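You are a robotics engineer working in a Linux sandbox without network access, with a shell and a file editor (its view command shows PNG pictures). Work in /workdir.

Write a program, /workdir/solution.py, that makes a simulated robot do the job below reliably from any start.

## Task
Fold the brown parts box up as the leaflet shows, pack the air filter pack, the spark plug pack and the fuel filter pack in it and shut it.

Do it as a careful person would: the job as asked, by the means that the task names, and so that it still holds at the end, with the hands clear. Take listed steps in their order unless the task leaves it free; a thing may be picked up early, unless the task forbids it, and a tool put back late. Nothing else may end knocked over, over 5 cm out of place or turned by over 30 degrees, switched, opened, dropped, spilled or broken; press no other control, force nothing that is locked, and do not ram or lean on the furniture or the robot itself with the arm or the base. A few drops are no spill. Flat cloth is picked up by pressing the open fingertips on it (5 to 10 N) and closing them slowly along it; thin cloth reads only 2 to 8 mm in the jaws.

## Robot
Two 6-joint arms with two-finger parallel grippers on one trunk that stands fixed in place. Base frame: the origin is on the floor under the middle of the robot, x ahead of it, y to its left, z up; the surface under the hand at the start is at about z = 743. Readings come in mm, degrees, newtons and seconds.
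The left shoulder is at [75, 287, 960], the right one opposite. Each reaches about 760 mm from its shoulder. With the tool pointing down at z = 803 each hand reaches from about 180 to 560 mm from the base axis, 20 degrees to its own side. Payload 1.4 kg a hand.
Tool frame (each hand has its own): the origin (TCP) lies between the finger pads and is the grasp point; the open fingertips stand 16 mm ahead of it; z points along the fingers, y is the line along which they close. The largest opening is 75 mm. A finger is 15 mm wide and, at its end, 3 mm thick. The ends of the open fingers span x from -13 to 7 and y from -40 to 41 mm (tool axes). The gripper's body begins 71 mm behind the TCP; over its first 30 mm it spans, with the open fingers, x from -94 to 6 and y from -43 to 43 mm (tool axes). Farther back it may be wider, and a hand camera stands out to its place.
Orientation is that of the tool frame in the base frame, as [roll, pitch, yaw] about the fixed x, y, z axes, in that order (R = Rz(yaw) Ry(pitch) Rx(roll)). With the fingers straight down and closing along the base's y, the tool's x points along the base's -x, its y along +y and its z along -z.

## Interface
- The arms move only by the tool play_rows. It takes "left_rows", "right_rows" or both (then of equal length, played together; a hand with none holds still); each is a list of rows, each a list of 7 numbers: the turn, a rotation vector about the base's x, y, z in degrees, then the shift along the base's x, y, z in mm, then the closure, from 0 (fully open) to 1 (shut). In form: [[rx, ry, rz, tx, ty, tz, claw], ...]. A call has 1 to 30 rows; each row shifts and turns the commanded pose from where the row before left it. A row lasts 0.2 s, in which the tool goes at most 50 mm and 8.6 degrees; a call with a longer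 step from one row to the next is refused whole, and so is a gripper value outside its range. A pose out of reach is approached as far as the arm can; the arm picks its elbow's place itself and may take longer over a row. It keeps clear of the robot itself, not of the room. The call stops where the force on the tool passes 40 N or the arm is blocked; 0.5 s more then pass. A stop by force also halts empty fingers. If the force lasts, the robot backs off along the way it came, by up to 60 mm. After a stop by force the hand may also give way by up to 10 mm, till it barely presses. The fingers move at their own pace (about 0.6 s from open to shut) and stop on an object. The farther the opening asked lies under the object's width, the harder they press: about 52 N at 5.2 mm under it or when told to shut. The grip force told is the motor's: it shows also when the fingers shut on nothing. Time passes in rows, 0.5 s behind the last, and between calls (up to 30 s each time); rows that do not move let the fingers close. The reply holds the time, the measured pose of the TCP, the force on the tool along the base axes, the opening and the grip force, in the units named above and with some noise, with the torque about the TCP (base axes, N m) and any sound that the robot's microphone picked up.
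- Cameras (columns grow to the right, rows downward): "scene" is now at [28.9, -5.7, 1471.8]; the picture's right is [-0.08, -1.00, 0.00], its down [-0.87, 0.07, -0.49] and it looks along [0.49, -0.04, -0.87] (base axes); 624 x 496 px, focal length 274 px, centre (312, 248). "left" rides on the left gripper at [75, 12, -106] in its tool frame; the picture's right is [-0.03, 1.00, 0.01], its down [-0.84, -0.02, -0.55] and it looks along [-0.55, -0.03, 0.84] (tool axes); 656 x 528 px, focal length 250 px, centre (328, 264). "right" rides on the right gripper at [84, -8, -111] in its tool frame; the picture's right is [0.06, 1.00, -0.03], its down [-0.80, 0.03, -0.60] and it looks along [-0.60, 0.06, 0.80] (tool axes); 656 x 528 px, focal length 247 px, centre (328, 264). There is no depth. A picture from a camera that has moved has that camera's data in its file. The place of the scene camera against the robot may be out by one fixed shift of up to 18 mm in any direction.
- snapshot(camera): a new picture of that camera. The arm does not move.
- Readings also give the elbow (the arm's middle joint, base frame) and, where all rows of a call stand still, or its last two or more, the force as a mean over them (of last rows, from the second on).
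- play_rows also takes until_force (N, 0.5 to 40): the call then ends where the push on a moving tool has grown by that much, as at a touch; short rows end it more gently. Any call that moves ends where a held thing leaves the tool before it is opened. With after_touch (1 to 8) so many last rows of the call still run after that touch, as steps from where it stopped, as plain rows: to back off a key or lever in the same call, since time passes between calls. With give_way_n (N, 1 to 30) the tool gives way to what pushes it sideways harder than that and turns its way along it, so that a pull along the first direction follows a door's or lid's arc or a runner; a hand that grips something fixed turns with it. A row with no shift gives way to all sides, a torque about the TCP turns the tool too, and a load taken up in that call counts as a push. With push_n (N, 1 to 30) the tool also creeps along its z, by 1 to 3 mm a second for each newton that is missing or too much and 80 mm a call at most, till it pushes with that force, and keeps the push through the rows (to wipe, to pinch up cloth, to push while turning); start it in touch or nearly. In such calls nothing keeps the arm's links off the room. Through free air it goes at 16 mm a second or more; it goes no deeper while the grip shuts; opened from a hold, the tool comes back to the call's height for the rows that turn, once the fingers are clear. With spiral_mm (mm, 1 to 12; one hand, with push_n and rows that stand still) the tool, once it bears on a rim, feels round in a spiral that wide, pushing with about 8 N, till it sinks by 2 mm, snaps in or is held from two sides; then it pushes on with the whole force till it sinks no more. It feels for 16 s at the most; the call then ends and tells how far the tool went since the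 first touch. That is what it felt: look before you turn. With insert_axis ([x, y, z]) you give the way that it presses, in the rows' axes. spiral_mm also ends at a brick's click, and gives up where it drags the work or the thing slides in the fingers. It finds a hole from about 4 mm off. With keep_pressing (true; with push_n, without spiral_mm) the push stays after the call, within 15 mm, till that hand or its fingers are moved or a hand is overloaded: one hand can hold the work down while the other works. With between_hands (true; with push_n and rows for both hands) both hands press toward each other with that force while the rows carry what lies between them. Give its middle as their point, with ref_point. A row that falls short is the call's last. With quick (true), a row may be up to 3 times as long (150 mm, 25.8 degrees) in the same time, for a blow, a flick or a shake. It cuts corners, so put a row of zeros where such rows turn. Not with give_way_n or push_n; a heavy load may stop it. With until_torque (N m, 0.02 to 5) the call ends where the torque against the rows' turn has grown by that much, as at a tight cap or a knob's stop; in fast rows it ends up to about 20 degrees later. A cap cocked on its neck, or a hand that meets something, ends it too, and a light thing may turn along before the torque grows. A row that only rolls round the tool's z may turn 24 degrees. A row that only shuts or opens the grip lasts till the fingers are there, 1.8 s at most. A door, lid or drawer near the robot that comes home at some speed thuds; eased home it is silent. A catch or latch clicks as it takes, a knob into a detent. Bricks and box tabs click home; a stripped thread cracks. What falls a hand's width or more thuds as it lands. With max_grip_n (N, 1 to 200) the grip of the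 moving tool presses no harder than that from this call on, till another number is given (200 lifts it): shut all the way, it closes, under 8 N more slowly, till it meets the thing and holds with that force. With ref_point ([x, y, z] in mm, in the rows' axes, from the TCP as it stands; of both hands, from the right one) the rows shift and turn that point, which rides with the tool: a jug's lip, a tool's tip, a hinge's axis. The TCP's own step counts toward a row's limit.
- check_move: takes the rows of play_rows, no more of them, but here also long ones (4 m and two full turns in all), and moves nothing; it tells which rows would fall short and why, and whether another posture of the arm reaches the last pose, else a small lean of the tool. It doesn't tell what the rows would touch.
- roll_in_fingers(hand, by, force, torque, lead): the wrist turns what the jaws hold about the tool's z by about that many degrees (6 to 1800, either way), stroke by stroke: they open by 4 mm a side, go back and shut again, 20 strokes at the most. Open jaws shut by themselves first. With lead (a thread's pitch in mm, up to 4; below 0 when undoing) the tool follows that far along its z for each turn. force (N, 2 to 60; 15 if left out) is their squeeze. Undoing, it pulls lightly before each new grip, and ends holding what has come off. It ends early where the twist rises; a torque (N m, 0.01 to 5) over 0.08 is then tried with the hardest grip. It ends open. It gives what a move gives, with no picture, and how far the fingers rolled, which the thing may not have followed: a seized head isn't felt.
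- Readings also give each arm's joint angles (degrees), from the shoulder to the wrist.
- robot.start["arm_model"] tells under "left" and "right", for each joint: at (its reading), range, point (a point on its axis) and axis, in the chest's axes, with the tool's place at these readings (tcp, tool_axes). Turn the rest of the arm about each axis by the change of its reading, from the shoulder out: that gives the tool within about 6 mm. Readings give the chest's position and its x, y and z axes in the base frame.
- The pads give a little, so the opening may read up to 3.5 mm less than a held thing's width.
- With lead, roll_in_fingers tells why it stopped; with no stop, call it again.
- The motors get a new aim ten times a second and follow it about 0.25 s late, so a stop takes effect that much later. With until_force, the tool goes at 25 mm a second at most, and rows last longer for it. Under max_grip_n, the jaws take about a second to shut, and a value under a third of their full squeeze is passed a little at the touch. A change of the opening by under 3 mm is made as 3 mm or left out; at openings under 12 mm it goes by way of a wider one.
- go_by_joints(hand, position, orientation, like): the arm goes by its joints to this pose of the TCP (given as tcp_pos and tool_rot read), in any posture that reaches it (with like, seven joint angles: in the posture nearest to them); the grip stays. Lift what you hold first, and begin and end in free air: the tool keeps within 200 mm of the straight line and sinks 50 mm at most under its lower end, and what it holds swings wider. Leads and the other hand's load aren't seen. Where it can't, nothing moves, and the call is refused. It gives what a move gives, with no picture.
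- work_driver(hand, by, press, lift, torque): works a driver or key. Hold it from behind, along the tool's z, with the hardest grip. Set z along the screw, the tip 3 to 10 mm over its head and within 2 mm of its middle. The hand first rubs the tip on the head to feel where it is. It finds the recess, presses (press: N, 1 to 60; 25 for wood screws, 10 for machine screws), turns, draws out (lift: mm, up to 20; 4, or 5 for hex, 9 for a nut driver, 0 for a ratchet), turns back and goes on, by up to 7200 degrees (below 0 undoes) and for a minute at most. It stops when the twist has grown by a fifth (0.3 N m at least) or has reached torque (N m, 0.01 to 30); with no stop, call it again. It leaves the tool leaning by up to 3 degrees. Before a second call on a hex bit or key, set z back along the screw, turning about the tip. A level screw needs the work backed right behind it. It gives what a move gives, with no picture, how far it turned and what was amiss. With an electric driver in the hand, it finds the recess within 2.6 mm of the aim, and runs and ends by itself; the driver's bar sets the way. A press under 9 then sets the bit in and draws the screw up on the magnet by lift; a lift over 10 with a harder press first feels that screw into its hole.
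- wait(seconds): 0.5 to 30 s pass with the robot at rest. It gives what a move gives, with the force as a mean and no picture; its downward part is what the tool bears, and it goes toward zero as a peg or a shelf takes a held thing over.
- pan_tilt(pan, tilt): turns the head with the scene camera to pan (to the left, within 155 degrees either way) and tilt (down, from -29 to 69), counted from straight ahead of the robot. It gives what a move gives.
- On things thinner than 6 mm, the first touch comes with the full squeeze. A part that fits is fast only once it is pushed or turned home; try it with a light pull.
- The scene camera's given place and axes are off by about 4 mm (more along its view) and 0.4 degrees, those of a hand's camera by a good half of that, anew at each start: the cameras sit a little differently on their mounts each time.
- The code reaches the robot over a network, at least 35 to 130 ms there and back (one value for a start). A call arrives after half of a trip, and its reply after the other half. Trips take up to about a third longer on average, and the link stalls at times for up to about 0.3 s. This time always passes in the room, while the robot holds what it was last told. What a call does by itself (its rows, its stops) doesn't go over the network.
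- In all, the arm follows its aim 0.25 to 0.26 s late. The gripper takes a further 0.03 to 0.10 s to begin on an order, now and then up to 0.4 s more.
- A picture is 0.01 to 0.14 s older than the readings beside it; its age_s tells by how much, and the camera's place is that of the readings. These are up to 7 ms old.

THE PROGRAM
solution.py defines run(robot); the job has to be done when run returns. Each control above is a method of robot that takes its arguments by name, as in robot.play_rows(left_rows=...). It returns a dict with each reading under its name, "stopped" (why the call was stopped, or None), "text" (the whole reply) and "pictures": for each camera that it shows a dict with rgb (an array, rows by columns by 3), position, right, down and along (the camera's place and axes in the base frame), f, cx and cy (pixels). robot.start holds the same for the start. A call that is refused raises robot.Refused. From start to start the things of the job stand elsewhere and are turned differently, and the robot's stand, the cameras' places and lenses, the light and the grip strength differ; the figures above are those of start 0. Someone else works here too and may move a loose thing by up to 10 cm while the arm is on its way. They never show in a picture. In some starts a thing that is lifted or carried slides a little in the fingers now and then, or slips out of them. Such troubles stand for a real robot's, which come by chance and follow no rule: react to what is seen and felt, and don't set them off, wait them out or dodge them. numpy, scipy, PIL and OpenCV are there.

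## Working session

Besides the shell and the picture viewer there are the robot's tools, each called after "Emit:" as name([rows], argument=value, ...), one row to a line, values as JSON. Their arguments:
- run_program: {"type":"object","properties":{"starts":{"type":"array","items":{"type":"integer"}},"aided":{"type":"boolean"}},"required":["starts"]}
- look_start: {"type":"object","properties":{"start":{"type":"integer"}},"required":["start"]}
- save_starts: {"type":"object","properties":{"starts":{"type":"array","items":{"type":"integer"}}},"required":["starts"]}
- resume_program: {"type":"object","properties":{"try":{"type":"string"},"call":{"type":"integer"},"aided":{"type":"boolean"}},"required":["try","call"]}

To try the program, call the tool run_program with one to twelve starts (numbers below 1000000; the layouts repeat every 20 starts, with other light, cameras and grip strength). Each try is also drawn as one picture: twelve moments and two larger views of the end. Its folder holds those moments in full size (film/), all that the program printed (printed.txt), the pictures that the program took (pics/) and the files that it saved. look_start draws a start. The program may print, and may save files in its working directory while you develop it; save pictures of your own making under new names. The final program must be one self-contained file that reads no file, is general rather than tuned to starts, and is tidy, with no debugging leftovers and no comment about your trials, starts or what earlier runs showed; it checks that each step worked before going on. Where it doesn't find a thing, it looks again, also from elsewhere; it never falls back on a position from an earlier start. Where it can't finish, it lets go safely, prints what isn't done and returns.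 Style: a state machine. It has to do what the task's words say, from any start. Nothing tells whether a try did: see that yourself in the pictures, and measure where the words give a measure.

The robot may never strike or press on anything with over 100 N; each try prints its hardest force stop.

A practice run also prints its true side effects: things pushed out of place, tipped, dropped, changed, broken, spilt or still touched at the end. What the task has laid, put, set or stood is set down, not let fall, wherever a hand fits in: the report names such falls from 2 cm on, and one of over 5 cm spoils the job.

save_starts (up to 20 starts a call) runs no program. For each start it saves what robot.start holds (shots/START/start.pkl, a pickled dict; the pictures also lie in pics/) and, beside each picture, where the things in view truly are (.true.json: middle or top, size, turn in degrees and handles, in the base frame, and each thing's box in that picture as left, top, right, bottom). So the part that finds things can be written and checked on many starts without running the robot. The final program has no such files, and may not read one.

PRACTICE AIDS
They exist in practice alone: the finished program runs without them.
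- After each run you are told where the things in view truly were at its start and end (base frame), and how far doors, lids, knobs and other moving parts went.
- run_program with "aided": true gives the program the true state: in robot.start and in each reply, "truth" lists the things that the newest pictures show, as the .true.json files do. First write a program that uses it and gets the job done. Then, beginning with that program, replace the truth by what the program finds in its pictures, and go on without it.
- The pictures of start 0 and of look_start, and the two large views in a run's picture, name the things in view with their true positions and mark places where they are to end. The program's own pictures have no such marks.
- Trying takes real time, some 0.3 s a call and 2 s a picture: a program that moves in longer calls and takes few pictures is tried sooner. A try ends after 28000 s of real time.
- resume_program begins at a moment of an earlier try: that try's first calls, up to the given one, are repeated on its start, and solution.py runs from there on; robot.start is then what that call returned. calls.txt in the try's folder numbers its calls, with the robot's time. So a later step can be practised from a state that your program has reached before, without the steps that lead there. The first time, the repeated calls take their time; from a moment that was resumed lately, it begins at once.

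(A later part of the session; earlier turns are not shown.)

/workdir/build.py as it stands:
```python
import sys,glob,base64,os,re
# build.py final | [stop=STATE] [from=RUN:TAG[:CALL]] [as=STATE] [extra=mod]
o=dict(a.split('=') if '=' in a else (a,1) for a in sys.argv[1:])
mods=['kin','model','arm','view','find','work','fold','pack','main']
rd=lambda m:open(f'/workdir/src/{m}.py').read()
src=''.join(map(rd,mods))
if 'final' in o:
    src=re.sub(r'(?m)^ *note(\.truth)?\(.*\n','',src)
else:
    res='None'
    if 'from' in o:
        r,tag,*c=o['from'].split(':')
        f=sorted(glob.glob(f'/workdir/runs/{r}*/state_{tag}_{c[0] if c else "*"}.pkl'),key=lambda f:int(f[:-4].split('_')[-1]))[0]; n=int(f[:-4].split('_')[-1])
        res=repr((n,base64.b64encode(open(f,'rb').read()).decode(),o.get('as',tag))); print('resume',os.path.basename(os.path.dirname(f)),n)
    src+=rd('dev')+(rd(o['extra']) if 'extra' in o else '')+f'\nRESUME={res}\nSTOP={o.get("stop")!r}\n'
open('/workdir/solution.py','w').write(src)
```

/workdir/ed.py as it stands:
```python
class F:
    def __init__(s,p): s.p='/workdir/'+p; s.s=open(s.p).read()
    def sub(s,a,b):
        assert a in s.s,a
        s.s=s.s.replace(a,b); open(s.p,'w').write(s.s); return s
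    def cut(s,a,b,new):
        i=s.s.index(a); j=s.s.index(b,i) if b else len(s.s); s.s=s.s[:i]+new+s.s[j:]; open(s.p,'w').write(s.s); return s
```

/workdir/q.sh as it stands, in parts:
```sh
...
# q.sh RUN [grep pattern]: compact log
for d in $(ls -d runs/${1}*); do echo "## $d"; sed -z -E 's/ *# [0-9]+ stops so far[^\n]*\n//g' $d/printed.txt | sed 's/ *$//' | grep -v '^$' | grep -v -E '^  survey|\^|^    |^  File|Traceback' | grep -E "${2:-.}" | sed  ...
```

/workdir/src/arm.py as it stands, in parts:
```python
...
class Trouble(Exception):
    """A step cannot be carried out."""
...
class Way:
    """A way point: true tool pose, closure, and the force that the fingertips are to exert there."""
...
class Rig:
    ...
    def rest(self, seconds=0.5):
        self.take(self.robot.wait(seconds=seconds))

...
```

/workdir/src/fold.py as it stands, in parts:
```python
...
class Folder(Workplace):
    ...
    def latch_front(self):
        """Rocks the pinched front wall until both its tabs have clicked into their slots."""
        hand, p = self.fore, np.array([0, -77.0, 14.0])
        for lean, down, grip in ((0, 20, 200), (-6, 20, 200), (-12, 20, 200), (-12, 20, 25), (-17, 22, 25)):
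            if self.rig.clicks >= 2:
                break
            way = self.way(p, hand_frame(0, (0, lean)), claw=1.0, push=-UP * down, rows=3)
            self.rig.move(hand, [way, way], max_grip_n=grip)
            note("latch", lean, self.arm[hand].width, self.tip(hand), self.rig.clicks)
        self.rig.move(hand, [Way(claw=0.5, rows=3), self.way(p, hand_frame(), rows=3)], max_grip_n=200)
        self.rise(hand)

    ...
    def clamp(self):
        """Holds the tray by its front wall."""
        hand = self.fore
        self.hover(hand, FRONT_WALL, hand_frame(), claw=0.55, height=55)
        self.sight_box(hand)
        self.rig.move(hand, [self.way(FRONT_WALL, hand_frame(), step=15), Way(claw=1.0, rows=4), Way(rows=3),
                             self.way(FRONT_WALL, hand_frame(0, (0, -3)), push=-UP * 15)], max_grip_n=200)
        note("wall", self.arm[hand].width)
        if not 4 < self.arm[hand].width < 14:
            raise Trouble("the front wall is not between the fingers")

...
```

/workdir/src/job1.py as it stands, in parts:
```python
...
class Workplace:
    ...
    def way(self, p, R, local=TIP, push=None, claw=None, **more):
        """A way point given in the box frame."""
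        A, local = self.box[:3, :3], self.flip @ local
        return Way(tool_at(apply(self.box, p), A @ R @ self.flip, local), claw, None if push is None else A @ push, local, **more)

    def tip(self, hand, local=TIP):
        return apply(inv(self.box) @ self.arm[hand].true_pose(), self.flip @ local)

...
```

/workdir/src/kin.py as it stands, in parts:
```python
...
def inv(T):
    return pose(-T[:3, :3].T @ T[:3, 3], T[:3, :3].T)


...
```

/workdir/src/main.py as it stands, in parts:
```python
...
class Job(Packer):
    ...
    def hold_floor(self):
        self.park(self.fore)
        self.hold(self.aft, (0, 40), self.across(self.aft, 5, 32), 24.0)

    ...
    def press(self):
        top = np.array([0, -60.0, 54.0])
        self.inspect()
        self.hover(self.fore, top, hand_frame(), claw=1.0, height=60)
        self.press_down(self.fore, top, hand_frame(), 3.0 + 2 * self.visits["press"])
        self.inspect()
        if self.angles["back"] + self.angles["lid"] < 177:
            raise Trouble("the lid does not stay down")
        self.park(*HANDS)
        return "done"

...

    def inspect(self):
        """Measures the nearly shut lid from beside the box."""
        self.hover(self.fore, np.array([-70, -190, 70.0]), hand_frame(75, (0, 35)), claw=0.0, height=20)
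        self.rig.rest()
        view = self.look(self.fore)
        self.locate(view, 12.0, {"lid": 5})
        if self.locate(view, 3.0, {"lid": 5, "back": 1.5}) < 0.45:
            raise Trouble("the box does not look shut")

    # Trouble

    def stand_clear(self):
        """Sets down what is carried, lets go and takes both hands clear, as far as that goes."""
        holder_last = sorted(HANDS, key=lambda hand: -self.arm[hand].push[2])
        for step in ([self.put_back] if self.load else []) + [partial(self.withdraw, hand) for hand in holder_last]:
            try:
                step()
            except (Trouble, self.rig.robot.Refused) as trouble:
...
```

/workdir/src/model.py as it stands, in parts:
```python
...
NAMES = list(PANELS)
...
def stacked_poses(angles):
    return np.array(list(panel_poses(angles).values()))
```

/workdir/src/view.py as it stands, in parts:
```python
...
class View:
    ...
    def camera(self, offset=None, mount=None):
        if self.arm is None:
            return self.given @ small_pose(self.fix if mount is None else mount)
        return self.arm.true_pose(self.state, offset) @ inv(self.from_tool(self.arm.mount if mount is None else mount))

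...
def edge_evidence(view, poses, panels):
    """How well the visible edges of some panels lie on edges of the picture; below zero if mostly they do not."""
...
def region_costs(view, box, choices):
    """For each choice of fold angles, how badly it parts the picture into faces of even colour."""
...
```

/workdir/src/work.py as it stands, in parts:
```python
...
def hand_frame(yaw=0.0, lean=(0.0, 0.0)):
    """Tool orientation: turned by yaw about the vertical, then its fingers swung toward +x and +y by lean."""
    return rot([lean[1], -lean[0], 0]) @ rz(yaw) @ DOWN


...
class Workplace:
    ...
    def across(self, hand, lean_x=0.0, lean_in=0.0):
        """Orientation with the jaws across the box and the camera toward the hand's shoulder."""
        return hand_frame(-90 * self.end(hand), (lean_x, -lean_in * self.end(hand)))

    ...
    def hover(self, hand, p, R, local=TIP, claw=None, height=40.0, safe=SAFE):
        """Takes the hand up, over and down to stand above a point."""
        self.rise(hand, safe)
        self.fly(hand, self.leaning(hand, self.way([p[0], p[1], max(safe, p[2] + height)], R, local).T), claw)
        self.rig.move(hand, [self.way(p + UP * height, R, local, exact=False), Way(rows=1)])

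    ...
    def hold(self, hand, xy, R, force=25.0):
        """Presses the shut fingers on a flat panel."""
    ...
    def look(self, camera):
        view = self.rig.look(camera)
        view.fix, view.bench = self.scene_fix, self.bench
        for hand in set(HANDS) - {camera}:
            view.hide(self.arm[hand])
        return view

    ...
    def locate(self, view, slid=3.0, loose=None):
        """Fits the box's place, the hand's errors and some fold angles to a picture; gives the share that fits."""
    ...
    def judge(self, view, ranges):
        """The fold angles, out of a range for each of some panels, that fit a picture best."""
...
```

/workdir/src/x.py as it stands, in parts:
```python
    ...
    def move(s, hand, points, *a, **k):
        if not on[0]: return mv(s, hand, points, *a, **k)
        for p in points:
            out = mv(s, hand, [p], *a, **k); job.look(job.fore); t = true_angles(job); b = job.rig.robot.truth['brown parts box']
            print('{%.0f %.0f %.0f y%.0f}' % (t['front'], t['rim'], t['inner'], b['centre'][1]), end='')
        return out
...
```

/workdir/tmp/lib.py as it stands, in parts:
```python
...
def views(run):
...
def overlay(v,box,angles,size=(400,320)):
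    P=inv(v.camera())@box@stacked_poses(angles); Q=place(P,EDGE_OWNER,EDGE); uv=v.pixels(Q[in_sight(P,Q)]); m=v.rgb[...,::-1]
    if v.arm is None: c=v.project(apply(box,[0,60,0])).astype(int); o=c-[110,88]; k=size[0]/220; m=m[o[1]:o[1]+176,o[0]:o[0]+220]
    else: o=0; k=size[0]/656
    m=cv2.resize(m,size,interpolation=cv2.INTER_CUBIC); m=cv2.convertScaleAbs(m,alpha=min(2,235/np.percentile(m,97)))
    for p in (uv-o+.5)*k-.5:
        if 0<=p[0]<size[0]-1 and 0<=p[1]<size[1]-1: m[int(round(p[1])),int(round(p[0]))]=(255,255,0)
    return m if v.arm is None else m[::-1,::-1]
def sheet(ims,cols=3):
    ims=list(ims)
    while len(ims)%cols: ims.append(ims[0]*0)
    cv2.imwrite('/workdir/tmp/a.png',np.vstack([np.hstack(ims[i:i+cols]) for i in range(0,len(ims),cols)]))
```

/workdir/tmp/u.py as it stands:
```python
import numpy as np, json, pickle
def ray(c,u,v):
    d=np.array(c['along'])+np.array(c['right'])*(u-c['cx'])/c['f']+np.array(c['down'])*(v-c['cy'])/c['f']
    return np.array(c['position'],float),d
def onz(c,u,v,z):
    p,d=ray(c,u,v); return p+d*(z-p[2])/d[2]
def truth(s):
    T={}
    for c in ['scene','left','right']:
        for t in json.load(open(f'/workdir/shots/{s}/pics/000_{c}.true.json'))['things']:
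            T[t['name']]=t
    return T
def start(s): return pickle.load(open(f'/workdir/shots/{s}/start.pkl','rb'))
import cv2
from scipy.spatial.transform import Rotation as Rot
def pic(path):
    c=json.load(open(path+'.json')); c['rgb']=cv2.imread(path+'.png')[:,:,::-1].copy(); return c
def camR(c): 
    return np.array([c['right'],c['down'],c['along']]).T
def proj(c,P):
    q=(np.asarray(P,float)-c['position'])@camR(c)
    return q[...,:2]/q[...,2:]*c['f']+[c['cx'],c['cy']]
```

```bash
cd /workdir && cat > tmp/t1.py <<'E'
from lib import *
V=[v for v in views('067') if v.r['n']>=876 and v.name=='right' or v.r['n'] in (575,591)]
ims=[]
for v in V:
    print(v.r['n'],v.name,{k:round(a) for k,a in v.r['angles'].items() if k in('lid','back')})
    ims.append(overlay(v,v.r['box'],v.r['angles'],(560,450)))
sheet(ims,3)
E
cd tmp && python3 t1.py
```

```text
575 scene {'back': 0, 'lid': 0}
591 scene {'back': 0, 'lid': 0}
886 right {'back': 88, 'lid': 80}
898 right {'back': 88, 'lid': 79}
909 right {'back': 88, 'lid': 90}
921 right {'back': 88, 'lid': 90}
```

View /workdir/tmp/a.png

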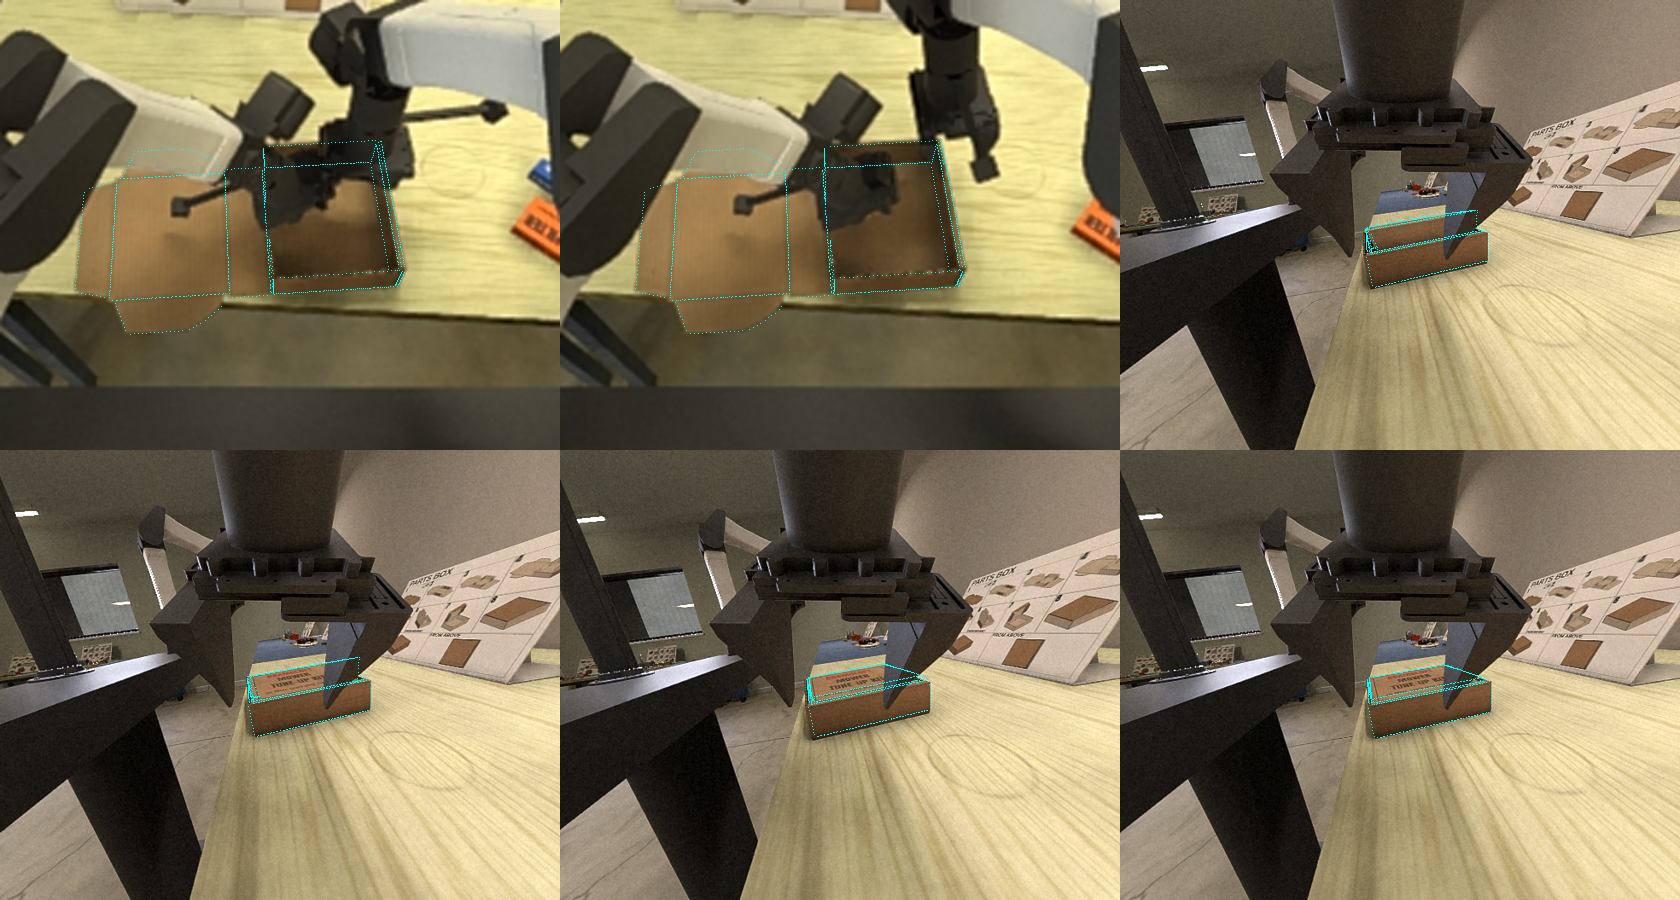

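```bash
cd /workdir && grep -H -B1 "force on the tool passed" runs/05[3-9]*/printed.txt runs/06*/printed.txt | sed -E 's/\(the readings.*//; s/printed.txt//; s/ +/ /g' | cut -c1-170; cat > tmp/t1.py <<'E'
from lib import *
import itertools
V=[v for v in views('067') if v.r['n']>=876 and v.name=='right']
for v in V:
    box=v.r['box']; A=v.r['angles']; rng=list(range(62,99,4))
    shapes=[{**A,'lid':a} for a in rng]
    tc=inv(v.camera())@box
    e=np.array([edge_evidence(v,tc@stacked_poses(s),[NAMES.index('lid')]) for s in shapes]); r=region_costs(v,box,shapes)
    sc=0.15*e-100*r
    print(v.r['true']['lid'],rng[np.argmax(sc)],(sc-sc.max()).round(1),e.round())
E
cd tmp && python3 t1.py
```

```text
runs/058_start22/- # 496 stops so far: 1, the hardest at 50 N
runs/058_start22/: # 496 stopped in row 5 (right hand): the force on the tool passed its limit at 50 N 
--
runs/060_start26/- # 241 stops so far: 1, the hardest at 50 N
runs/060_start26/: # 241 stopped in row 3 (right hand): the force on the tool passed its limit at 50 N 
--
runs/067_start17/- latch -12 10.9 [ 0.6 -76.8 22.8] 2
runs/067_start17/: # 589 stopped in row 3 (right hand): the force on the tool passed its limit at 68 N 
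81.4 82 [-33.2 -27.4 -22.8 -14.8  -5.    0.   -2.   -0.5  -2.7  -2.7] [ 14.  -3. -10.   6.   8.  22.  10.  19.  13.  13.]
94.3 98 [-40.4 -34.  -25.8 -13.6  -3.3  -1.   -7.2  -2.4  -0.    0. ] [15.  1. -3.  8.  9. 16. 16. 20. 19. 19.]
94.3 98 [-41.  -33.8 -26.  -13.8  -3.5  -0.7  -6.   -2.   -0.    0. ] [15.  0. -4.  8.  9. 16. 20. 22. 19. 19.]
94.6 94 [-40.5 -34.2 -24.4 -13.6  -2.8  -1.   -6.5  -2.3   0.   -0. ] [15. -1.  4.  4.  9. 15. 17. 19. 19. 19.]
```

```bash
cd /workdir && python3 - <<'E'
from ed import F
F('src/main.py').cut('''    def inspect(self):''','''    # Trouble''','''    def inspect(self):
        """Measures the nearly shut lid from low down before the box."""
        self.hover(self.fore, np.array([-40, -165, 45.0]), hand_frame(80, (0, 35)), claw=0.0, height=10)
        self.rig.rest()
        view = self.look(self.fore)
        self.locate(view, 12.0)
        self.angles.update(self.judge(view, {"lid": range(62, 95, 4)}))
        if self.locate(view) < 0.45:
            raise Trouble("the box does not look shut")

''').sub('''self.angles["lid"] < 177:''','''self.angles["lid"] < 173:''')
F('src/fold.py').sub('''        hand, p = self.fore, np.array([0, -77.0, 14.0])
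''','''        hand = self.fore
        p = np.array([0, -77.0, max(14.0, self.tip(hand)[2])])
''').sub('''        self.rig.move(hand, [Way(claw=0.5, rows=3), self.way(p, hand_frame(), rows=3)], max_grip_n=200)
''','''        self.rig.move(hand, [Way(rows=3), Way(claw=0.5, rows=3), self.way(p, hand_frame(), rows=3)], max_grip_n=200)
''')
E
python3 build.py final && python3 dry.py 390 -85 0 | tail -20; python3 build.py
```

```text
Traceback (most recent call last):
  File "/workdir/dry.py", line 83, in <module>
    print(folds(*map(float,sys.argv[1:4]))); report()
          ~~~~~^^^^^^^^^^^^^^^^^^^^^^^^^^^
  File "/workdir/dry.py", line 78, in folds
    try: getattr(j,s)()
         ~~~~~~~~~~~~^^
  File "solution.py", line 1867, in press
    self.inspect()
    ~~~~~~~~~~~~^^
  File "solution.py", line 1890, in inspect
    self.angles.update(self.judge(view, {"lid": range(62, 95, 4)}))
                       ~~~~~~~~~~^^^^^^^^^^^^^^^^^^^^^^^^^^^^^^^^^
  File "solution.py", line 1155, in judge
    to_camera, panels = inv(view.camera()) @ self.box, [NAMES.index(name) for name in ranges]
                            ^^^^^^^^^^^
AttributeError: 'float' object has no attribute 'camera'
```

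```bash
cd /workdir && sed -n 1,90p dry.py
```

```text
# dry run of solution.py: kinematics only (arms follow exactly) + clearance report; truth angles are all argv[1]
import pickle,sys,collections,inspect,numpy as np
from scipy.spatial import ConvexHull
g={'__name__':'sol'}; exec(compile(open('solution.py').read(),'solution.py','exec'),g)
st=pickle.load(open('shots/7/start.pkl','rb'))
ap=g['apply']
def box(x,y,z): return np.array([[a,b,c] for a in x for b in y for c in z],float)
def pts(V):
    h=ConvexHull(V); E={tuple(sorted((s[i],s[(i+1)%3]))) for s in h.simplices for i in range(3)}
    return np.vstack([np.linspace(V[a],V[b],int(np.linalg.norm(V[a]-V[b])/10)+2) for a,b in E]),h.equations
_c={}
def hand(w):
    w=round(w/5)*5
    if w not in _c:
        F=g['FINGER']
        _c[w]={'finger':None,'f1':pts((F+[0,w/2,0])),'f2':pts((F+[0,w/2,0])*[1,-1,1]),'body':pts(box((-94,8),(-50,50),(-68,-105))),
               'wrist':pts(box((-76,-12),(-32,32),(-105,-240))),'cam':pts(box((55,110),(-32,32),(-92,-140))),'brk':pts(box((-12,80),(-20,20),(-120,-150)))}
        del _c[w]['finger']
    return _c[w]
def parts(a,q,c):
    T,P,_=a.chain.frames(q+a.offset)
    out={k:(ap(T,p),e,g['inv'](T)) for k,(p,e) in hand(75*(1-c)).items()}
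    caps={'fore':np.linspace(P[2],P[3],14),'w2':np.linspace(P[3],P[4],4)}
    return out,caps
def dist(P,part): return (ap(part[2],P)@part[1][:,:3].T+part[1][:,3]).max(1).min()
PL=pts(box((-100,150),(-400,400),(870,919)))+(np.eye(4),)
worst={}; Z0=[735]
def note(k,d,where):
    if d<8 and d<worst.get((where,k),99): worst[(where,k)]=d
def check(s,cur,where,z0):
    A={h:parts(s.arm[h],*cur[h]) for h in cur}
    for h,o in (('left','right'),('right','left')):
        for k,p in A[h][0].items():
            note((h,k,'plate'),dist(p[0],PL),where)
            if k[0]!='f': note((h,k,'table'),p[0][:,2].min()-z0,where)
            for k2,p2 in A[o][0].items():
                if np.linalg.norm(p[0].mean(0)-p2[0].mean(0))<190: note((h,k,o,k2),dist(p[0],p2),where)
            for k2,c in A[o][1].items(): note((h,k,o,k2),dist(c,p)-36,where)
        for k,c in A[h][1].items(): note((h,k,'plate'),dist(c,PL)-36,where)
    for k,c in A['left'][1].items():
        for k2,c2 in A['right'][1].items(): note((k,k2),np.linalg.norm(c[:,None]-c2,axis=2).min()-72,where)
class R:
    start=st; Refused=Exception
    def __getattr__(s,k): return lambda **kw: {'text':''}
src=open('solution.py').read().split('\n'); first=next(i for i,l in enumerate(src) if l.startswith('# ---- The workplace'))
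CHECK=[True]
def play(s,tracks,**o):
    if CHECK[0]:
        fr=[f for f in inspect.stack(0)[1:] if f.filename=='solution.py' and f.lineno>first]
        where='<'.join('%s:%d'%(f.function,f.lineno) for f in fr[:4] if f.function!='g')
        n=max(map(len,tracks.values()))
        for k in range(n):
            cur={h:(a.q,a.claw) for h,a in s.arm.items()}
            for h,t in tracks.items(): cur[h]=t[min(k,len(t)-1)][:2]
            if k%2==0 or k==n-1: check(s,cur,where,Z0[0])
    for h,t in tracks.items():
        a=s.arm[h]; a.q,a.claw,a.push=t[-1]; a.q_read=a.q.copy(); a.as_read=a.chain.fk(a.q); a.aim=a.as_read.copy(); a.width=max(75*(1-a.claw),HELD[0])
        for q,c,F in t if CHECK[0] else ():
            m=a.chain.margin(q+a.wind_up(q,F))
            if m<2: note((h,'joint margin'),m,where)
    return True
HELD=[0]
g['Rig'].play=play; g['Rig'].rest=lambda s,t=0:None
J=g['Job']; J.locate=J.look=J.confirm=lambda *a,**k:1.0; J.judge_lid=lambda s:s.park('left','right',safe=230)
_cr=J.crank; J.crank=lambda *a,**k:(_cr(*a,**k)[0],2.)
def _n(*a,**k): pass
_n.truth=_n; g['note']=_n; g['_truth']=_n
def report():
    by=collections.defaultdict(list)
    for (w,k),d in worst.items(): by[w].append((d,k))
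    for w,l in by.items(): print(w,*['%s %.0f;'%(' '.join(k),d) for d,k in sorted(l)[:2]])
    worst.clear()
def folds(x,y,yaw,states=('sides','ears','ears','front','lock','wings','wings','back','shut','press')):
    import traceback
    j=J(R()); j.set_box([x,y,Z0[0]+1.4,yaw]); j.park('left','right'); bad=[]
    for s in states:
        HELD[0]=8.7*(s in('front','back','lock')); j.visits['lock']=3
        try: getattr(j,s)()
        except g['Trouble'] as e:
            bad.append('>'.join(f.name+':%d'%f.lineno for f in traceback.extract_tb(e.__traceback__) if f.name not in('g','folds','move','track'))); j=J(R()); j.set_box([x,y,Z0[0]+1.4,yaw]); j.park('left','right')
    return bad
if __name__=='__main__':
    print(folds(*map(float,sys.argv[1:4]))); report()
```

```bash
cd /workdir && sed -i "s/^J=g\['Job'\]; /J=g['Job']; J.judge=lambda s,v,r:dict.fromkeys(r,90); /" dry.py && python3 build.py final && python3 dry.py 390 -85 0 | tail -20; python3 build.py
```

```text
[]
latch_front:1455<front:1809 left body right body 4; right body left body 5;
latch_front:1456<front:1809 right body left body 5; left body right body 5;
fly:1048<hover:1055<overfold:1357<fold_lid_panel:1483 left joint margin 1;
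```

```bash
cd /workdir && python3 - <<'E'
from ed import F
F('src/main.py').sub("self.hold(self.aft, (0, 40), self.across(self.aft, 5, 32), 24.0)","self.hold(self.aft, (0, 40), self.across(self.aft, 5, 38), 24.0)")
E
python3 build.py final && for a in "390 -85 0" "380 -125 -6" "408 -45 6" "408 -125 6" "380 -45 -6"; do echo $a; python3 dry.py $a | tail -20; done; python3 build.py
```

```text
390 -85 0
[]
fly:1048<hover:1055<overfold:1357<fold_lid_panel:1483 left joint margin 1;
380 -125 -6
[]
408 -45 6
[]
crank:1337<overfold:1362<fold_side:1378<sides:1781 right joint margin -2;
rise:1042<park:1064<shut:1862 right joint margin 2;
408 -125 6
[]
fly:1048<hover:1055<pry:1308<sides:1779 right joint margin 1;
lift_lid:1496<back:1854 left joint margin 1;
380 -45 -6
[]
latch_front:1455<front:1809 left body right w2 6;
latch_front:1456<front:1809 left body right w2 6;
```

Emit:
run_program(starts=[30,31,32,33,34,35,36,38,39,24], aided=true)

```text
start 30: the program ran to its end; ended at 847 s after 587 calls; force stops 0; side effects: none; picture: runs/068_start30/film.png
truly, at the start (base frame, mm): brown parts box middle [455.0, -155.0, 732.0], turned -29.0 degrees; air filter pack middle [441.0, 268.0, 741.0], turned 13.0 degrees; brown parts box inside top [456.0, -153.0, 734.0], turned -29.0 degrees; spark plug pack middle [217.0, -262.0, 742.0], turned 57.0 degrees; fuel filter pack middle [426.0, -541.0, 742.0], turned -12.0 degrees; brown parts box inner wall middle [373.0, -301.0, 732.0], turned to -0.0 degrees (shut 90.0, open 0.0); brown parts box wall top middle [387.0, -275.0, 732.0], turned to -0.0 degrees (shut 90.0, open 0.0); brown parts box front wall middle [402.0, -249.0, 732.0], turned to -0.0 degrees (shut 90.0, open 0.0); brown parts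 box left side middle [347.0, -94.0, 732.0], turned to 0.0 degrees (shut 90.0, open 0.0); brown parts box left back ear middle [400.0, -1.0, 732.0], turned to 0.0 degrees (shut 90.0, open 0.0); brown parts box left front ear middle [295.0, -188.0, 732.0], turned to -0.0 degrees (shut 90.0, open 0.0); brown parts box right front ear middle [509.0, -309.0, 732.0], turned to -0.0 degrees (shut 90.0, open 0.0); brown parts box left lid wing middle [462.0, 88.0, 732.0], turned to 0.0 degrees (shut 90.0, open 0.0); brown parts box back wall middle [508.0, -60.0, 732.0], turned to -0.0 degrees (shut 90.0, open 0.0); brown parts box right side middle [562.0, -215.0, 732.0], turned to 0.0 degrees (shut 90.0, open 0.0); brown parts box lid middle [558.0, 30.0, 732.0], turned to 0.0 degrees (shut 90.0, open 0.0)
truly, at the end (base frame, mm): brown parts box middle [392.0, -92.0, 732.0], turned -1.0 degrees; air filter pack middle [375.0, 346.0, 741.0], turned 1.0 degrees; brown parts box inside top [392.0, -90.0, 734.0], turned -1.0 degrees; spark plug pack middle [401.0, -402.0, 742.0], turned 1.0 degrees; fuel filter pack middle [426.0, -541.0, 742.0], turned -12.0 degrees; brown parts box wall top middle [391.0, -206.0, 778.0], turned to 34.0 degrees (shut 90.0, open 0.0); brown parts box inner wall middle [391.0, -182.0, 790.0], turned to 72.8 degrees (shut 90.0, open 0.0); brown parts box left front ear middle [322.0, -171.0, 760.0], turned to 87.1 degrees (shut 90.0, open 0.0); brown parts box front wall middle [391.0, -190.0, 753.0], turned to 52.2 degrees (shut 90.0, open 0.0); brown parts box lid flap middle [397.0, 218.0, 732.0], turned to 0.0 degrees (shut 90.0, open 0.0); brown parts box left lid wing middle [283.0, 124.0, 732.0], turned to 0.1 degrees (shut 90.0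, open 0.0); brown parts box left side middle [294.0, -91.0, 759.0], turned to 86.5 degrees (shut 90.0, open 0.0); brown parts box lid middle [395.0, 119.0, 732.0], turned to -0.0 degrees (shut 90.0, open 0.0); brown parts box right side middle [492.0, -94.0, 759.0], turned to 83.7 degrees (shut 90.0, open 0.0)
truly, parts that move: brown parts box inner wall turns from 90 (shut) to 0 (open) degrees: -0 at the start, -0 to 127.1 on the way, 72.8 at the end; brown parts box wall top turns from 90 (shut) to 0 (open) degrees: -0 at the start, -0.6 to 61.7 on the way, 34 at the end; brown parts box front wall turns from 90 (shut) to 0 (open) degrees: -0 at the start, -0.5 to 90.7 on the way, 52.2 at the end; brown parts box left side turns from 90 (shut) to 0 (open) degrees: 0 at the start, 0 to 157.9 on the way, 86.5 at the end; brown parts box left back ear turns from 90 (shut) to 0 (open) degrees: 0 at the start, -67 to 167.2 on the way, 89.6 at the end; brown parts box left front ear turns from 90 (shut) to 0 (open) degrees: -0 at the start, -67 to 162.8 on the way, 87.1 at the end; brown parts box right front ear turns from 90 (shut) to 0 (open) degrees: -0 at the start, -25.9 to 160.5 on the way, 86.4 at the end; brown parts box left lid wing turns from 90 (shut) to 0 (open) degrees: 0 at the start, 0 to 0.1 on the way, 0.1 at the end

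start 31: the program ran to its end; ended at 747 s after 539 calls; force stops 1, the hardest at 52 N; side effects: none; picture: runs/068_start31/film.png
truly, at the start (base frame, mm): brown parts box middle [351.0, -48.0, 742.0], turned -15.0 degrees; air filter pack middle [449.0, -318.0, 752.0], turned -47.0 degrees; brown parts box inside top [352.0, -46.0, 743.0], turned -15.0 degrees; spark plug pack middle [287.0, -309.0, 752.0], turned 77.0 degrees; fuel filter pack middle [343.0, 340.0, 752.0], turned 141.0 degrees; brown parts box inner wall middle [309.0, -210.0, 742.0], turned to -0.0 degrees (shut 90.0, open 0.0); brown parts box wall top middle [316.0, -182.0, 742.0], turned to -0.0 degrees (shut 90.0, open 0.0); brown parts box left back ear middle [260.0, 87.0, 742.0], turned to 0.0 degrees (shut 90.0, open 0.0); brown parts box front wall middle [324.0, -153.0, 742.0], turned to -0.0 degrees (shut 90.0, open 0.0); brown parts box left side middle [232.0, -17.0, 742.0], turned to 0.0 degrees (shut 90.0, open 0.0); brown parts box back wall middle [379.0, 57.0, 742.0], turned to -0.0 degrees (shut 90.0, open 0.0); brown parts box right front ear middle [443.0, -183.0, 742.0], turned to -0.0 degrees (shut 90.0, open 0.0); brown parts box left front ear middle [205.0, -121.0, 742.0], turned to -0.0 degrees (shut 90.0, open 0.0); brown parts box left lid wing middle [297.0, 188.0, 742.0], turned to 0.0 degrees (shut 90.0, open 0.0); brown parts box lid middle [405.0, 156.0, 742.0], turned to 0.0 degrees (shut 90.0, open 0.0); brown parts box right side middle [470.0, -79.0, 742.0], turned to 0.0 degrees (shut 90.0, open 0.0)
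truly, at the end (base frame, mm): brown parts box middle [389.0, -95.0, 742.0], turned -4.0 degrees; air filter pack middle [396.0, -375.0, 752.0], turned 0.0 degrees; brown parts box inside top [389.0, -93.0, 743.0], turned -4.0 degrees; spark plug pack middle [383.0, -449.0, 752.0], turned 1.0 degrees; fuel filter pack middle [343.0, 340.0, 752.0], turned 141.0 degrees; brown parts box wall top middle [382.0, -208.0, 787.0], turned to 39.3 degrees (shut 90.0, open 0.0); brown parts box inner wall middle [383.0, -184.0, 800.0], turned to 66.5 degrees (shut 90.0, open 0.0); brown parts box left front ear middle [316.0, -170.0, 769.0], turned to 87.3 degrees (shut 90.0, open 0.0); brown parts box front wall middle [383.0, -192.0, 763.0], turned to 52.3 degrees (shut 90.0, open 0.0); brown parts box lid flap middle [410.0, 214.0, 742.0], turned to 0.0 degrees (shut 90.0, open 0.0); brown parts box right front ear middle [454.0, -180.0, 771.0], turned to 85.7 degrees (shut 90.0, open 0.0); brown parts box left lid wing middle [291.0, 127.0, 742.0], turned to 0.0 degrees (shut 90.0, open 0.0); brown parts box left side middle [292.0, -88.0, 768.0], turned to 87.5 degrees (shut 90.0, open 0.0); brown parts box lid middle [403.0, 116.0, 742.0], turned to -0.0 degrees (shut 90.0, open 0.0); brown parts box right side middle [488.0, -101.0, 768.0], turned to 83.7 degrees (shut 90.0, open 0.0); green shorts middle [402.0, -785.0, 767.0], its own corners (two of the hem, then the upper outer ends) [[445.0, -824.0, 742.0], [442.0, -697.0, 741.0], [443.0, -756.0, 753.0], [491.0, -787.0, 742.0]], the middle of its top edge [429.0, -645.0, 774.0], 24% lying open
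truly, parts that move: brown parts box inner wall turns from 90 (shut) to 0 (open) degrees: -0 at the start, -0.1 to 114.4 on the way, 66.5 at the end; brown parts box wall top turns from 90 (shut) to 0 (open) degrees: -0 at the start, -0.1 to 71 on the way, 39.3 at the end; brown parts box left back ear turns from 90 (shut) to 0 (open) degrees: 0 at the start, -69 to 163 on the way, 88.2 at the end; brown parts box front wall turns from 90 (shut) to 0 (open) degrees: -0 at the start, -0.1 to 91 on the way, 52.3 at the end; brown parts box left side turns from 90 (shut) to 0 (open) degrees: 0 at the start, 0 to 158.6 on the way, 87.5 at the end; brown parts box back wall turns from 90 (shut) to 0 (open) degrees: -0 at the start, -0 to 0.1 on the way, -0 at the end; brown parts box right front ear turns from 90 (shut) to 0 (open) degrees: -0 at the start, -27.9 to 160.2 on the way, 85.7 at the end; brown parts box left front ear turns from 90 (shut) to 0 (open) degrees: -0 at the start, -69 to 162.9 on the way, 87.3 at the end

start 32: the program ran to its end; ended at 910 s after 636 calls; force stops 0; side effects: none; picture: runs/068_start32/film.png
truly, at the start (base frame, mm): brown parts box middle [380.0, -8.0, 751.0], turned 16.0 degrees; air filter pack middle [324.0, -358.0, 761.0], turned 1.0 degrees; brown parts box inside top [379.0, -6.0, 753.0], turned 16.0 degrees; spark plug pack middle [443.0, -247.0, 762.0], turned -145.0 degrees; fuel filter pack middle [264.0, 397.0, 762.0], turned -62.0 degrees; brown parts box inner wall middle [426.0, -169.0, 751.0], turned to -0.0 degrees (shut 90.0, open 0.0); brown parts box wall top middle [418.0, -140.0, 751.0], turned to -0.0 degrees (shut 90.0, open 0.0); brown parts box left front ear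 middle [291.0, -145.0, 751.0], turned to -0.0 degrees (shut 90.0, open 0.0); brown parts box back wall middle [350.0, 97.0, 751.0], turned to -0.0 degrees (shut 90.0, open 0.0); brown parts box lid middle [322.0, 196.0, 751.0], turned to 0.0 degrees (shut 90.0, open 0.0); brown parts box front wall middle [410.0, -112.0, 751.0], turned to -0.0 degrees (shut 90.0, open 0.0); brown parts box left lid wing middle [213.0, 168.0, 751.0], turned to 0.0 degrees (shut 90.0, open 0.0); brown parts box left back ear middle [232.0, 62.0, 751.0], turned to 0.0 degrees (shut 90.0, open 0.0); brown parts box right lid wing middle [429.0, 230.0, 751.0], turned to 0.0 degrees (shut 90.0, open 0.0); brown parts box lid flap middle [294.0, 290.0, 751.0], turned to 0.0 degrees (shut 90.0, open 0.0); brown parts box right back ear middle [468.0, 130.0, 751.0], turned to 0.0 degrees (shut 90.0, open 0.0)
truly, at the end (base frame, mm): brown parts box middle [396.0, -77.0, 751.0], turned 2.0 degrees; air filter pack middle [381.0, -382.0, 761.0], turned -1.0 degrees; brown parts box inside top [396.0, -75.0, 753.0], turned 2.0 degrees; spark plug pack middle [393.0, -458.0, 762.0], turned 180.0 degrees; fuel filter pack middle [264.0, 397.0, 762.0], turned -62.0 degrees; brown parts box lid flap middle [388.0, 232.0, 751.0], turned to 0.0 degrees (shut 90.0, open 0.0); brown parts box inner wall middle [400.0, -197.0, 795.0], turned to 67.9 degrees (shut 90.0, open 0.0); brown parts box wall top middle [400.0, -211.0, 771.0], turned to 40.8 degrees (shut 90.0, open 0.0); brown parts box left front ear middle [331.0, -159.0, 778.0], turned to 86.8 degrees (shut 90.0, open 0.0); brown parts box left lid wing middle [278.0, 134.0, 751.0], turned to 0.0 degrees (shut 90.0, open 0.0); brown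 parts box front wall middle [399.0, -184.0, 760.0], turned to 18.4 degrees (shut 90.0, open 0.0); brown parts box lid middle [391.0, 134.0, 751.0], turned to 0.0 degrees (shut 90.0, open 0.0); brown parts box left side middle [299.0, -80.0, 778.0], turned to 88.7 degrees (shut 90.0, open 0.0); brown parts box right front ear middle [470.0, -156.0, 782.0], turned to 85.5 degrees (shut 90.0, open 0.0); brown parts box right lid wing middle [503.0, 140.0, 751.0], turned to 0.1 degrees (shut 90.0, open 0.0)
truly, parts that move: brown parts box inner wall turns from 90 (shut) to 0 (open) degrees: -0 at the start, -0 to 114.5 on the way, 67.9 at the end; brown parts box wall top turns from 90 (shut) to 0 (open) degrees: -0 at the start, -0.1 to 73.3 on the way, 40.8 at the end; brown parts box left front ear turns from 90 (shut) to 0 (open) degrees: -0 at the start, -64.4 to 161.4 on the way, 86.8 at the end; brown parts box back wall turns from 90 (shut) to 0 (open) degrees: -0 at the start, -1.3 to 0.1 on the way, -0 at the end; brown parts box lid turns from 90 (shut) to 0 (open) degrees: 0 at the start, -0.1 to 0.1 on the way, 0 at the end; brown parts box front wall turns from 90 (shut) to 0 (open) degrees: -0 at the start, -0.2 to 91.1 on the way, 18.4 at the end; brown parts box left lid wing turns from 90 (shut) to 0 (open) degrees: 0 at the start, 0 to 0 on the way, 0 at the end; brown parts box left back ear turns from 90 (shut) to 0 (open) degrees: 0 at the start, -64.4 to 163.2 on the way, 88.3 at the end

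start 33: the program ran to its end; ended at 965 s after 717 calls; force stops 0; side effects: none; picture: runs/068_start33/film.png
truly, at the start (base frame, mm): brown parts box middle [379.0, -185.0, 750.0], turned 25.0 degrees; air filter pack middle [286.0, -506.0, 760.0], turned -24.0 degrees; brown parts box inside top [379.0, -184.0, 751.0], turned 25.0 degrees; spark plug pack middle [498.0, 285.0, 761.0], turned 152.0 degrees; fuel filter pack middle [214.0, -420.0, 760.0], turned 94.0 degrees; brown parts box lid middle [291.0, 6.0, 750.0], turned to -0.0 degrees (shut 90.0, open 0.0); brown parts box back wall middle [334.0, -87.0, 750.0], turned to -0.0 degrees (shut 90.0, open 0.0); brown parts box left lid wing middle [188.0, -38.0, 750.0], turned to 0.0 degrees (shut 90.0, open 0.0); brown parts box left back ear middle [223.0, -139.0, 750.0], turned to 0.0 degrees (shut 90.0, open 0.0); brown parts box lid flap middle [250.0, 96.0, 750.0], turned to 0.0 degrees (shut 90.0, open 0.0); brown parts box right lid wing middle [392.0, 56.0, 750.0], turned to 0.0 degrees (shut 90.0, open 0.0); brown parts box left front ear middle [313.0, -335.0, 750.0], turned to -0.0 degrees (shut 90.0, open 0.0); brown parts box right back ear middle [446.0, -36.0, 750.0], turned to 0.0 degrees (shut 90.0, open 0.0); brown parts box left side middle [268.0, -237.0, 750.0], turned to 0.0 degrees (shut 90.0, open 0.0); brown parts box front wall middle [425.0, -284.0, 750.0], turned to -0.0 degrees (shut 90.0, open 0.0); brown parts box wall top middle [437.0, -311.0, 750.0], turned to -0.0 degrees (shut 90.0, open 0.0)
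truly, at the end (base frame, mm): brown parts box middle [399.0, -85.0, 750.0], turned -1.0 degrees; air filter pack middle [397.0, -82.0, 763.0], turned 88.0 degrees; brown parts box inside top [400.0, -83.0, 751.0], turned -1.0 degrees; spark plug pack middle [341.0, -86.0, 764.0], turned 90.0 degrees; brown parts box left front ear middle [330.0, -161.0, 777.0], turned to 89.6 degrees (shut 90.0, open 0.0); brown parts box wall top middle [398.0, -163.0, 803.0], turned to 89.1 degrees (shut 90.0, open 0.0); brown parts box front wall middle [398.0, -166.0, 777.0], turned to 89.5 degrees (shut 90.0, open 0.0); brown parts box inner wall middle [398.0, -159.0, 777.0], turned to 90.2 degrees (shut 90.0, open 0.0); brown parts box lid flap middle [398.0, -155.0, 774.0], turned to 85.1 degrees (shut 90.0, open 0.0); brown parts box left side middle [303.0, -82.0, 777.0], turned to 89.8 degrees (shut 90.0, open 0.0); brown parts box left lid wing middle [312.0, -78.0, 779.0], turned to 102.3 degrees (shut 90.0, open 0.0); brown parts box lid middle [400.0, -78.0, 800.0], turned to 94.6 degrees (shut 90.0, open 0.0)
truly, parts that move: brown parts box lid turns from 90 (shut) to 0 (open) degrees: -0 at the start, -0.7 to 94.6 on the way, 94.6 at the end; brown parts box back wall turns from 90 (shut) to 0 (open) degrees: -0 at the start, -0.1 to 90.5 on the way, 87.8 at the end; brown parts box left lid wing turns from 90 (shut) to 0 (open) degrees: 0 at the start, 0 to 172 on the way, 102.3 at the end; brown parts box left back ear turns from 90 (shut) to 0 (open) degrees: 0 at the start, -57.2 to 164.3 on the way, 89.5 at the end; brown parts box lid flap turns from 90 (shut) to 0 (open) degrees: 0 at the start, 0 to 120 on the way, 85.1 at the end; brown parts box right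 lid wing turns from 90 (shut) to 0 (open) degrees: 0 at the start, 0 to 172 on the way, 101.3 at the end; brown parts box left front ear turns from 90 (shut) to 0 (open) degrees: -0 at the start, -57.2 to 162.2 on the way, 89.6 at the end; brown parts box right back ear turns from 90 (shut) to 0 (open) degrees: 0 at the start, -36.1 to 165.9 on the way, 89.6 at the end

start 34: the program ran to its end; ended at 1023 s after 708 calls; force stops 1, the hardest at 44 N; side effects: none; picture: runs/068_start34/film.png
truly, at the start (base frame, mm): brown parts box middle [394.0, -10.0, 742.0], turned 3.0 degrees; air filter pack middle [302.0, -405.0, 753.0], turned -97.0 degrees; brown parts box inside top [394.0, -8.0, 744.0], turned 3.0 degrees; spark plug pack middle [470.0, -269.0, 753.0], turned -16.0 degrees; fuel filter pack middle [348.0, 380.0, 753.0], turned -24.0 degrees; brown parts box lid flap middle [377.0, 300.0, 742.0], turned to 0.0 degrees (shut 90.0, open 0.0); brown parts box left front ear middle [277.0, -124.0, 742.0], turned to -0.0 degrees (shut 90.0, open 0.0); brown parts box wall top middle [402.0, -148.0, 742.0], turned to -0.0 degrees (shut 90.0, open 0.0); brown parts box inner wall middle [403.0, -177.0, 742.0], turned to -0.0 degrees (shut 90.0, open 0.0); brown parts box front wall middle [400.0, -118.0, 742.0], turned to -0.0 degrees (shut 90.0, open 0.0); brown parts box left side middle [271.0, -16.0, 742.0], turned to 0.0 degrees (shut 90.0, open 0.0); brown parts box lid middle [382.0, 201.0, 742.0], turned to 0.0 degrees (shut 90.0, open 0.0); brown parts box left lid wing middle [270.0, 198.0, 742.0], turned to 0.0 degrees (shut 90.0, open 0.0); brown parts box right lid wing middle [495.0, 211.0, 742.0], turned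 to 0.0 degrees (shut 90.0, open 0.0); brown parts box right front ear middle [523.0, -110.0, 742.0], turned to -0.0 degrees (shut 90.0, open 0.0); brown parts box left back ear middle [265.0, 91.0, 742.0], turned to 0.0 degrees (shut 90.0, open 0.0)
truly, at the end (base frame, mm): brown parts box middle [393.0, -109.0, 742.0], turned -4.0 degrees; air filter pack middle [392.0, -103.0, 756.0], turned -94.0 degrees; brown parts box inside top [393.0, -107.0, 744.0], turned -4.0 degrees; spark plug pack middle [336.0, -103.0, 756.0], turned 86.0 degrees; brown parts box left front ear middle [321.0, -183.0, 769.0], turned to 89.6 degrees (shut 90.0, open 0.0); brown parts box wall top middle [388.0, -187.0, 795.0], turned to 92.0 degrees (shut 90.0, open 0.0); brown parts box lid flap middle [389.0, -177.0, 807.0], turned to 92.9 degrees (shut 90.0, open 0.0); brown parts box front wall middle [388.0, -191.0, 769.0], turned to 89.5 degrees (shut 90.0, open 0.0); brown parts box inner wall middle [388.0, -183.0, 769.0], turned to 87.2 degrees (shut 90.0, open 0.0); brown parts box left lid wing middle [305.0, -101.0, 793.0], turned to 100.4 degrees (shut 90.0, open 0.0); brown parts box left side middle [297.0, -103.0, 769.0], turned to 90.0 degrees (shut 90.0, open 0.0); brown parts box lid middle [394.0, -99.0, 812.0], turned to 80.9 degrees (shut 90.0, open 0.0); brown parts box right lid wing middle [482.0, -113.0, 793.0], turned to 99.0 degrees (shut 90.0, open 0.0); brown parts box right side middle [490.0, -115.0, 769.0], turned to 89.7 degrees (shut 90.0, open 0.0); brown parts box left back ear middle [331.0, -26.0, 769.0], turned to 89.4 degrees (shut 90.0, open 0.0)
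truly, parts that move: brown parts box lid flap turns from 90 (shut) to 0 (open) degrees: 0 at the start, 0 to 131.5 on the way, 92.9 at the end; brown parts box left front ear turns from 90 (shut) to 0 (open) degrees: -0 at the start, -58.5 to 161.5 on the way, 89.6 at the end; brown parts box wall top turns from 90 (shut) to 0 (open) degrees: -0 at the start, -0.1 to 97.8 on the way, 92 at the end; brown parts box inner wall turns from 90 (shut) to 0 (open) degrees: -0 at the start, -0 to 109.1 on the way, 87.2 at the end; brown parts box front wall turns from 90 (shut) to 0 (open) degrees: -0 at the start, -0.6 to 90.5 on the way, 89.5 at the end; brown parts box left side turns from 90 (shut) to 0 (open) degrees: 0 at the start, 0 to 155.4 on the way, 90 at the end; brown parts box lid turns from 90 (shut) to 0 (open) degrees: 0 at the start, -0.6 to 81.2 on the way, 80.9 at the end; brown parts box left lid wing turns from 90 (shut) to 0 (open) degrees: 0 at the start, 0 to 171.8 on the way, 100.4 at the end

start 35: the program ran to its end; ended at 370 s after 240 calls; force stops 1, the hardest at 41 N; side effects: none; picture: runs/068_start35/film.png
truly, at the start (base frame, mm): brown parts box middle [437.0, 137.0, 741.0], turned -156.0 degrees; air filter pack middle [510.0, -293.0, 751.0], turned -103.0 degrees; brown parts box inside top [438.0, 135.0, 742.0], turned -156.0 degrees; spark plug pack middle [555.0, 339.0, 751.0], turned 97.0 degrees; fuel filter pack middle [357.0, -278.0, 751.0], turned 117.0 degrees; brown parts box front wall middle [393.0, 236.0, 741.0], turned to -0.0 degrees (shut 90.0, open 0.0); brown parts box wall top middle [381.0, 263.0, 741.0], turned to -0.0 degrees (shut 90.0, open 0.0); brown parts box right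 back ear middle [368.0, -11.0, 741.0], turned to 0.0 degrees (shut 90.0, open 0.0); brown parts box right front ear middle [281.0, 186.0, 741.0], turned to -0.0 degrees (shut 90.0, open 0.0); brown parts box inner wall middle [370.0, 290.0, 741.0], turned to -0.0 degrees (shut 90.0, open 0.0); brown parts box right lid wing middle [421.0, -105.0, 741.0], turned to 0.0 degrees (shut 90.0, open 0.0); brown parts box right side middle [325.0, 87.0, 741.0], turned to 0.0 degrees (shut 90.0, open 0.0); brown parts box left front ear middle [506.0, 285.0, 741.0], turned to -0.0 degrees (shut 90.0, open 0.0); brown parts box left side middle [550.0, 187.0, 741.0], turned to 0.0 degrees (shut 90.0, open 0.0); brown parts box back wall middle [481.0, 38.0, 741.0], turned to -0.0 degrees (shut 90.0, open 0.0); brown parts box lid middle [523.0, -56.0, 741.0], turned to 0.0 degrees (shut 90.0, open 0.0)
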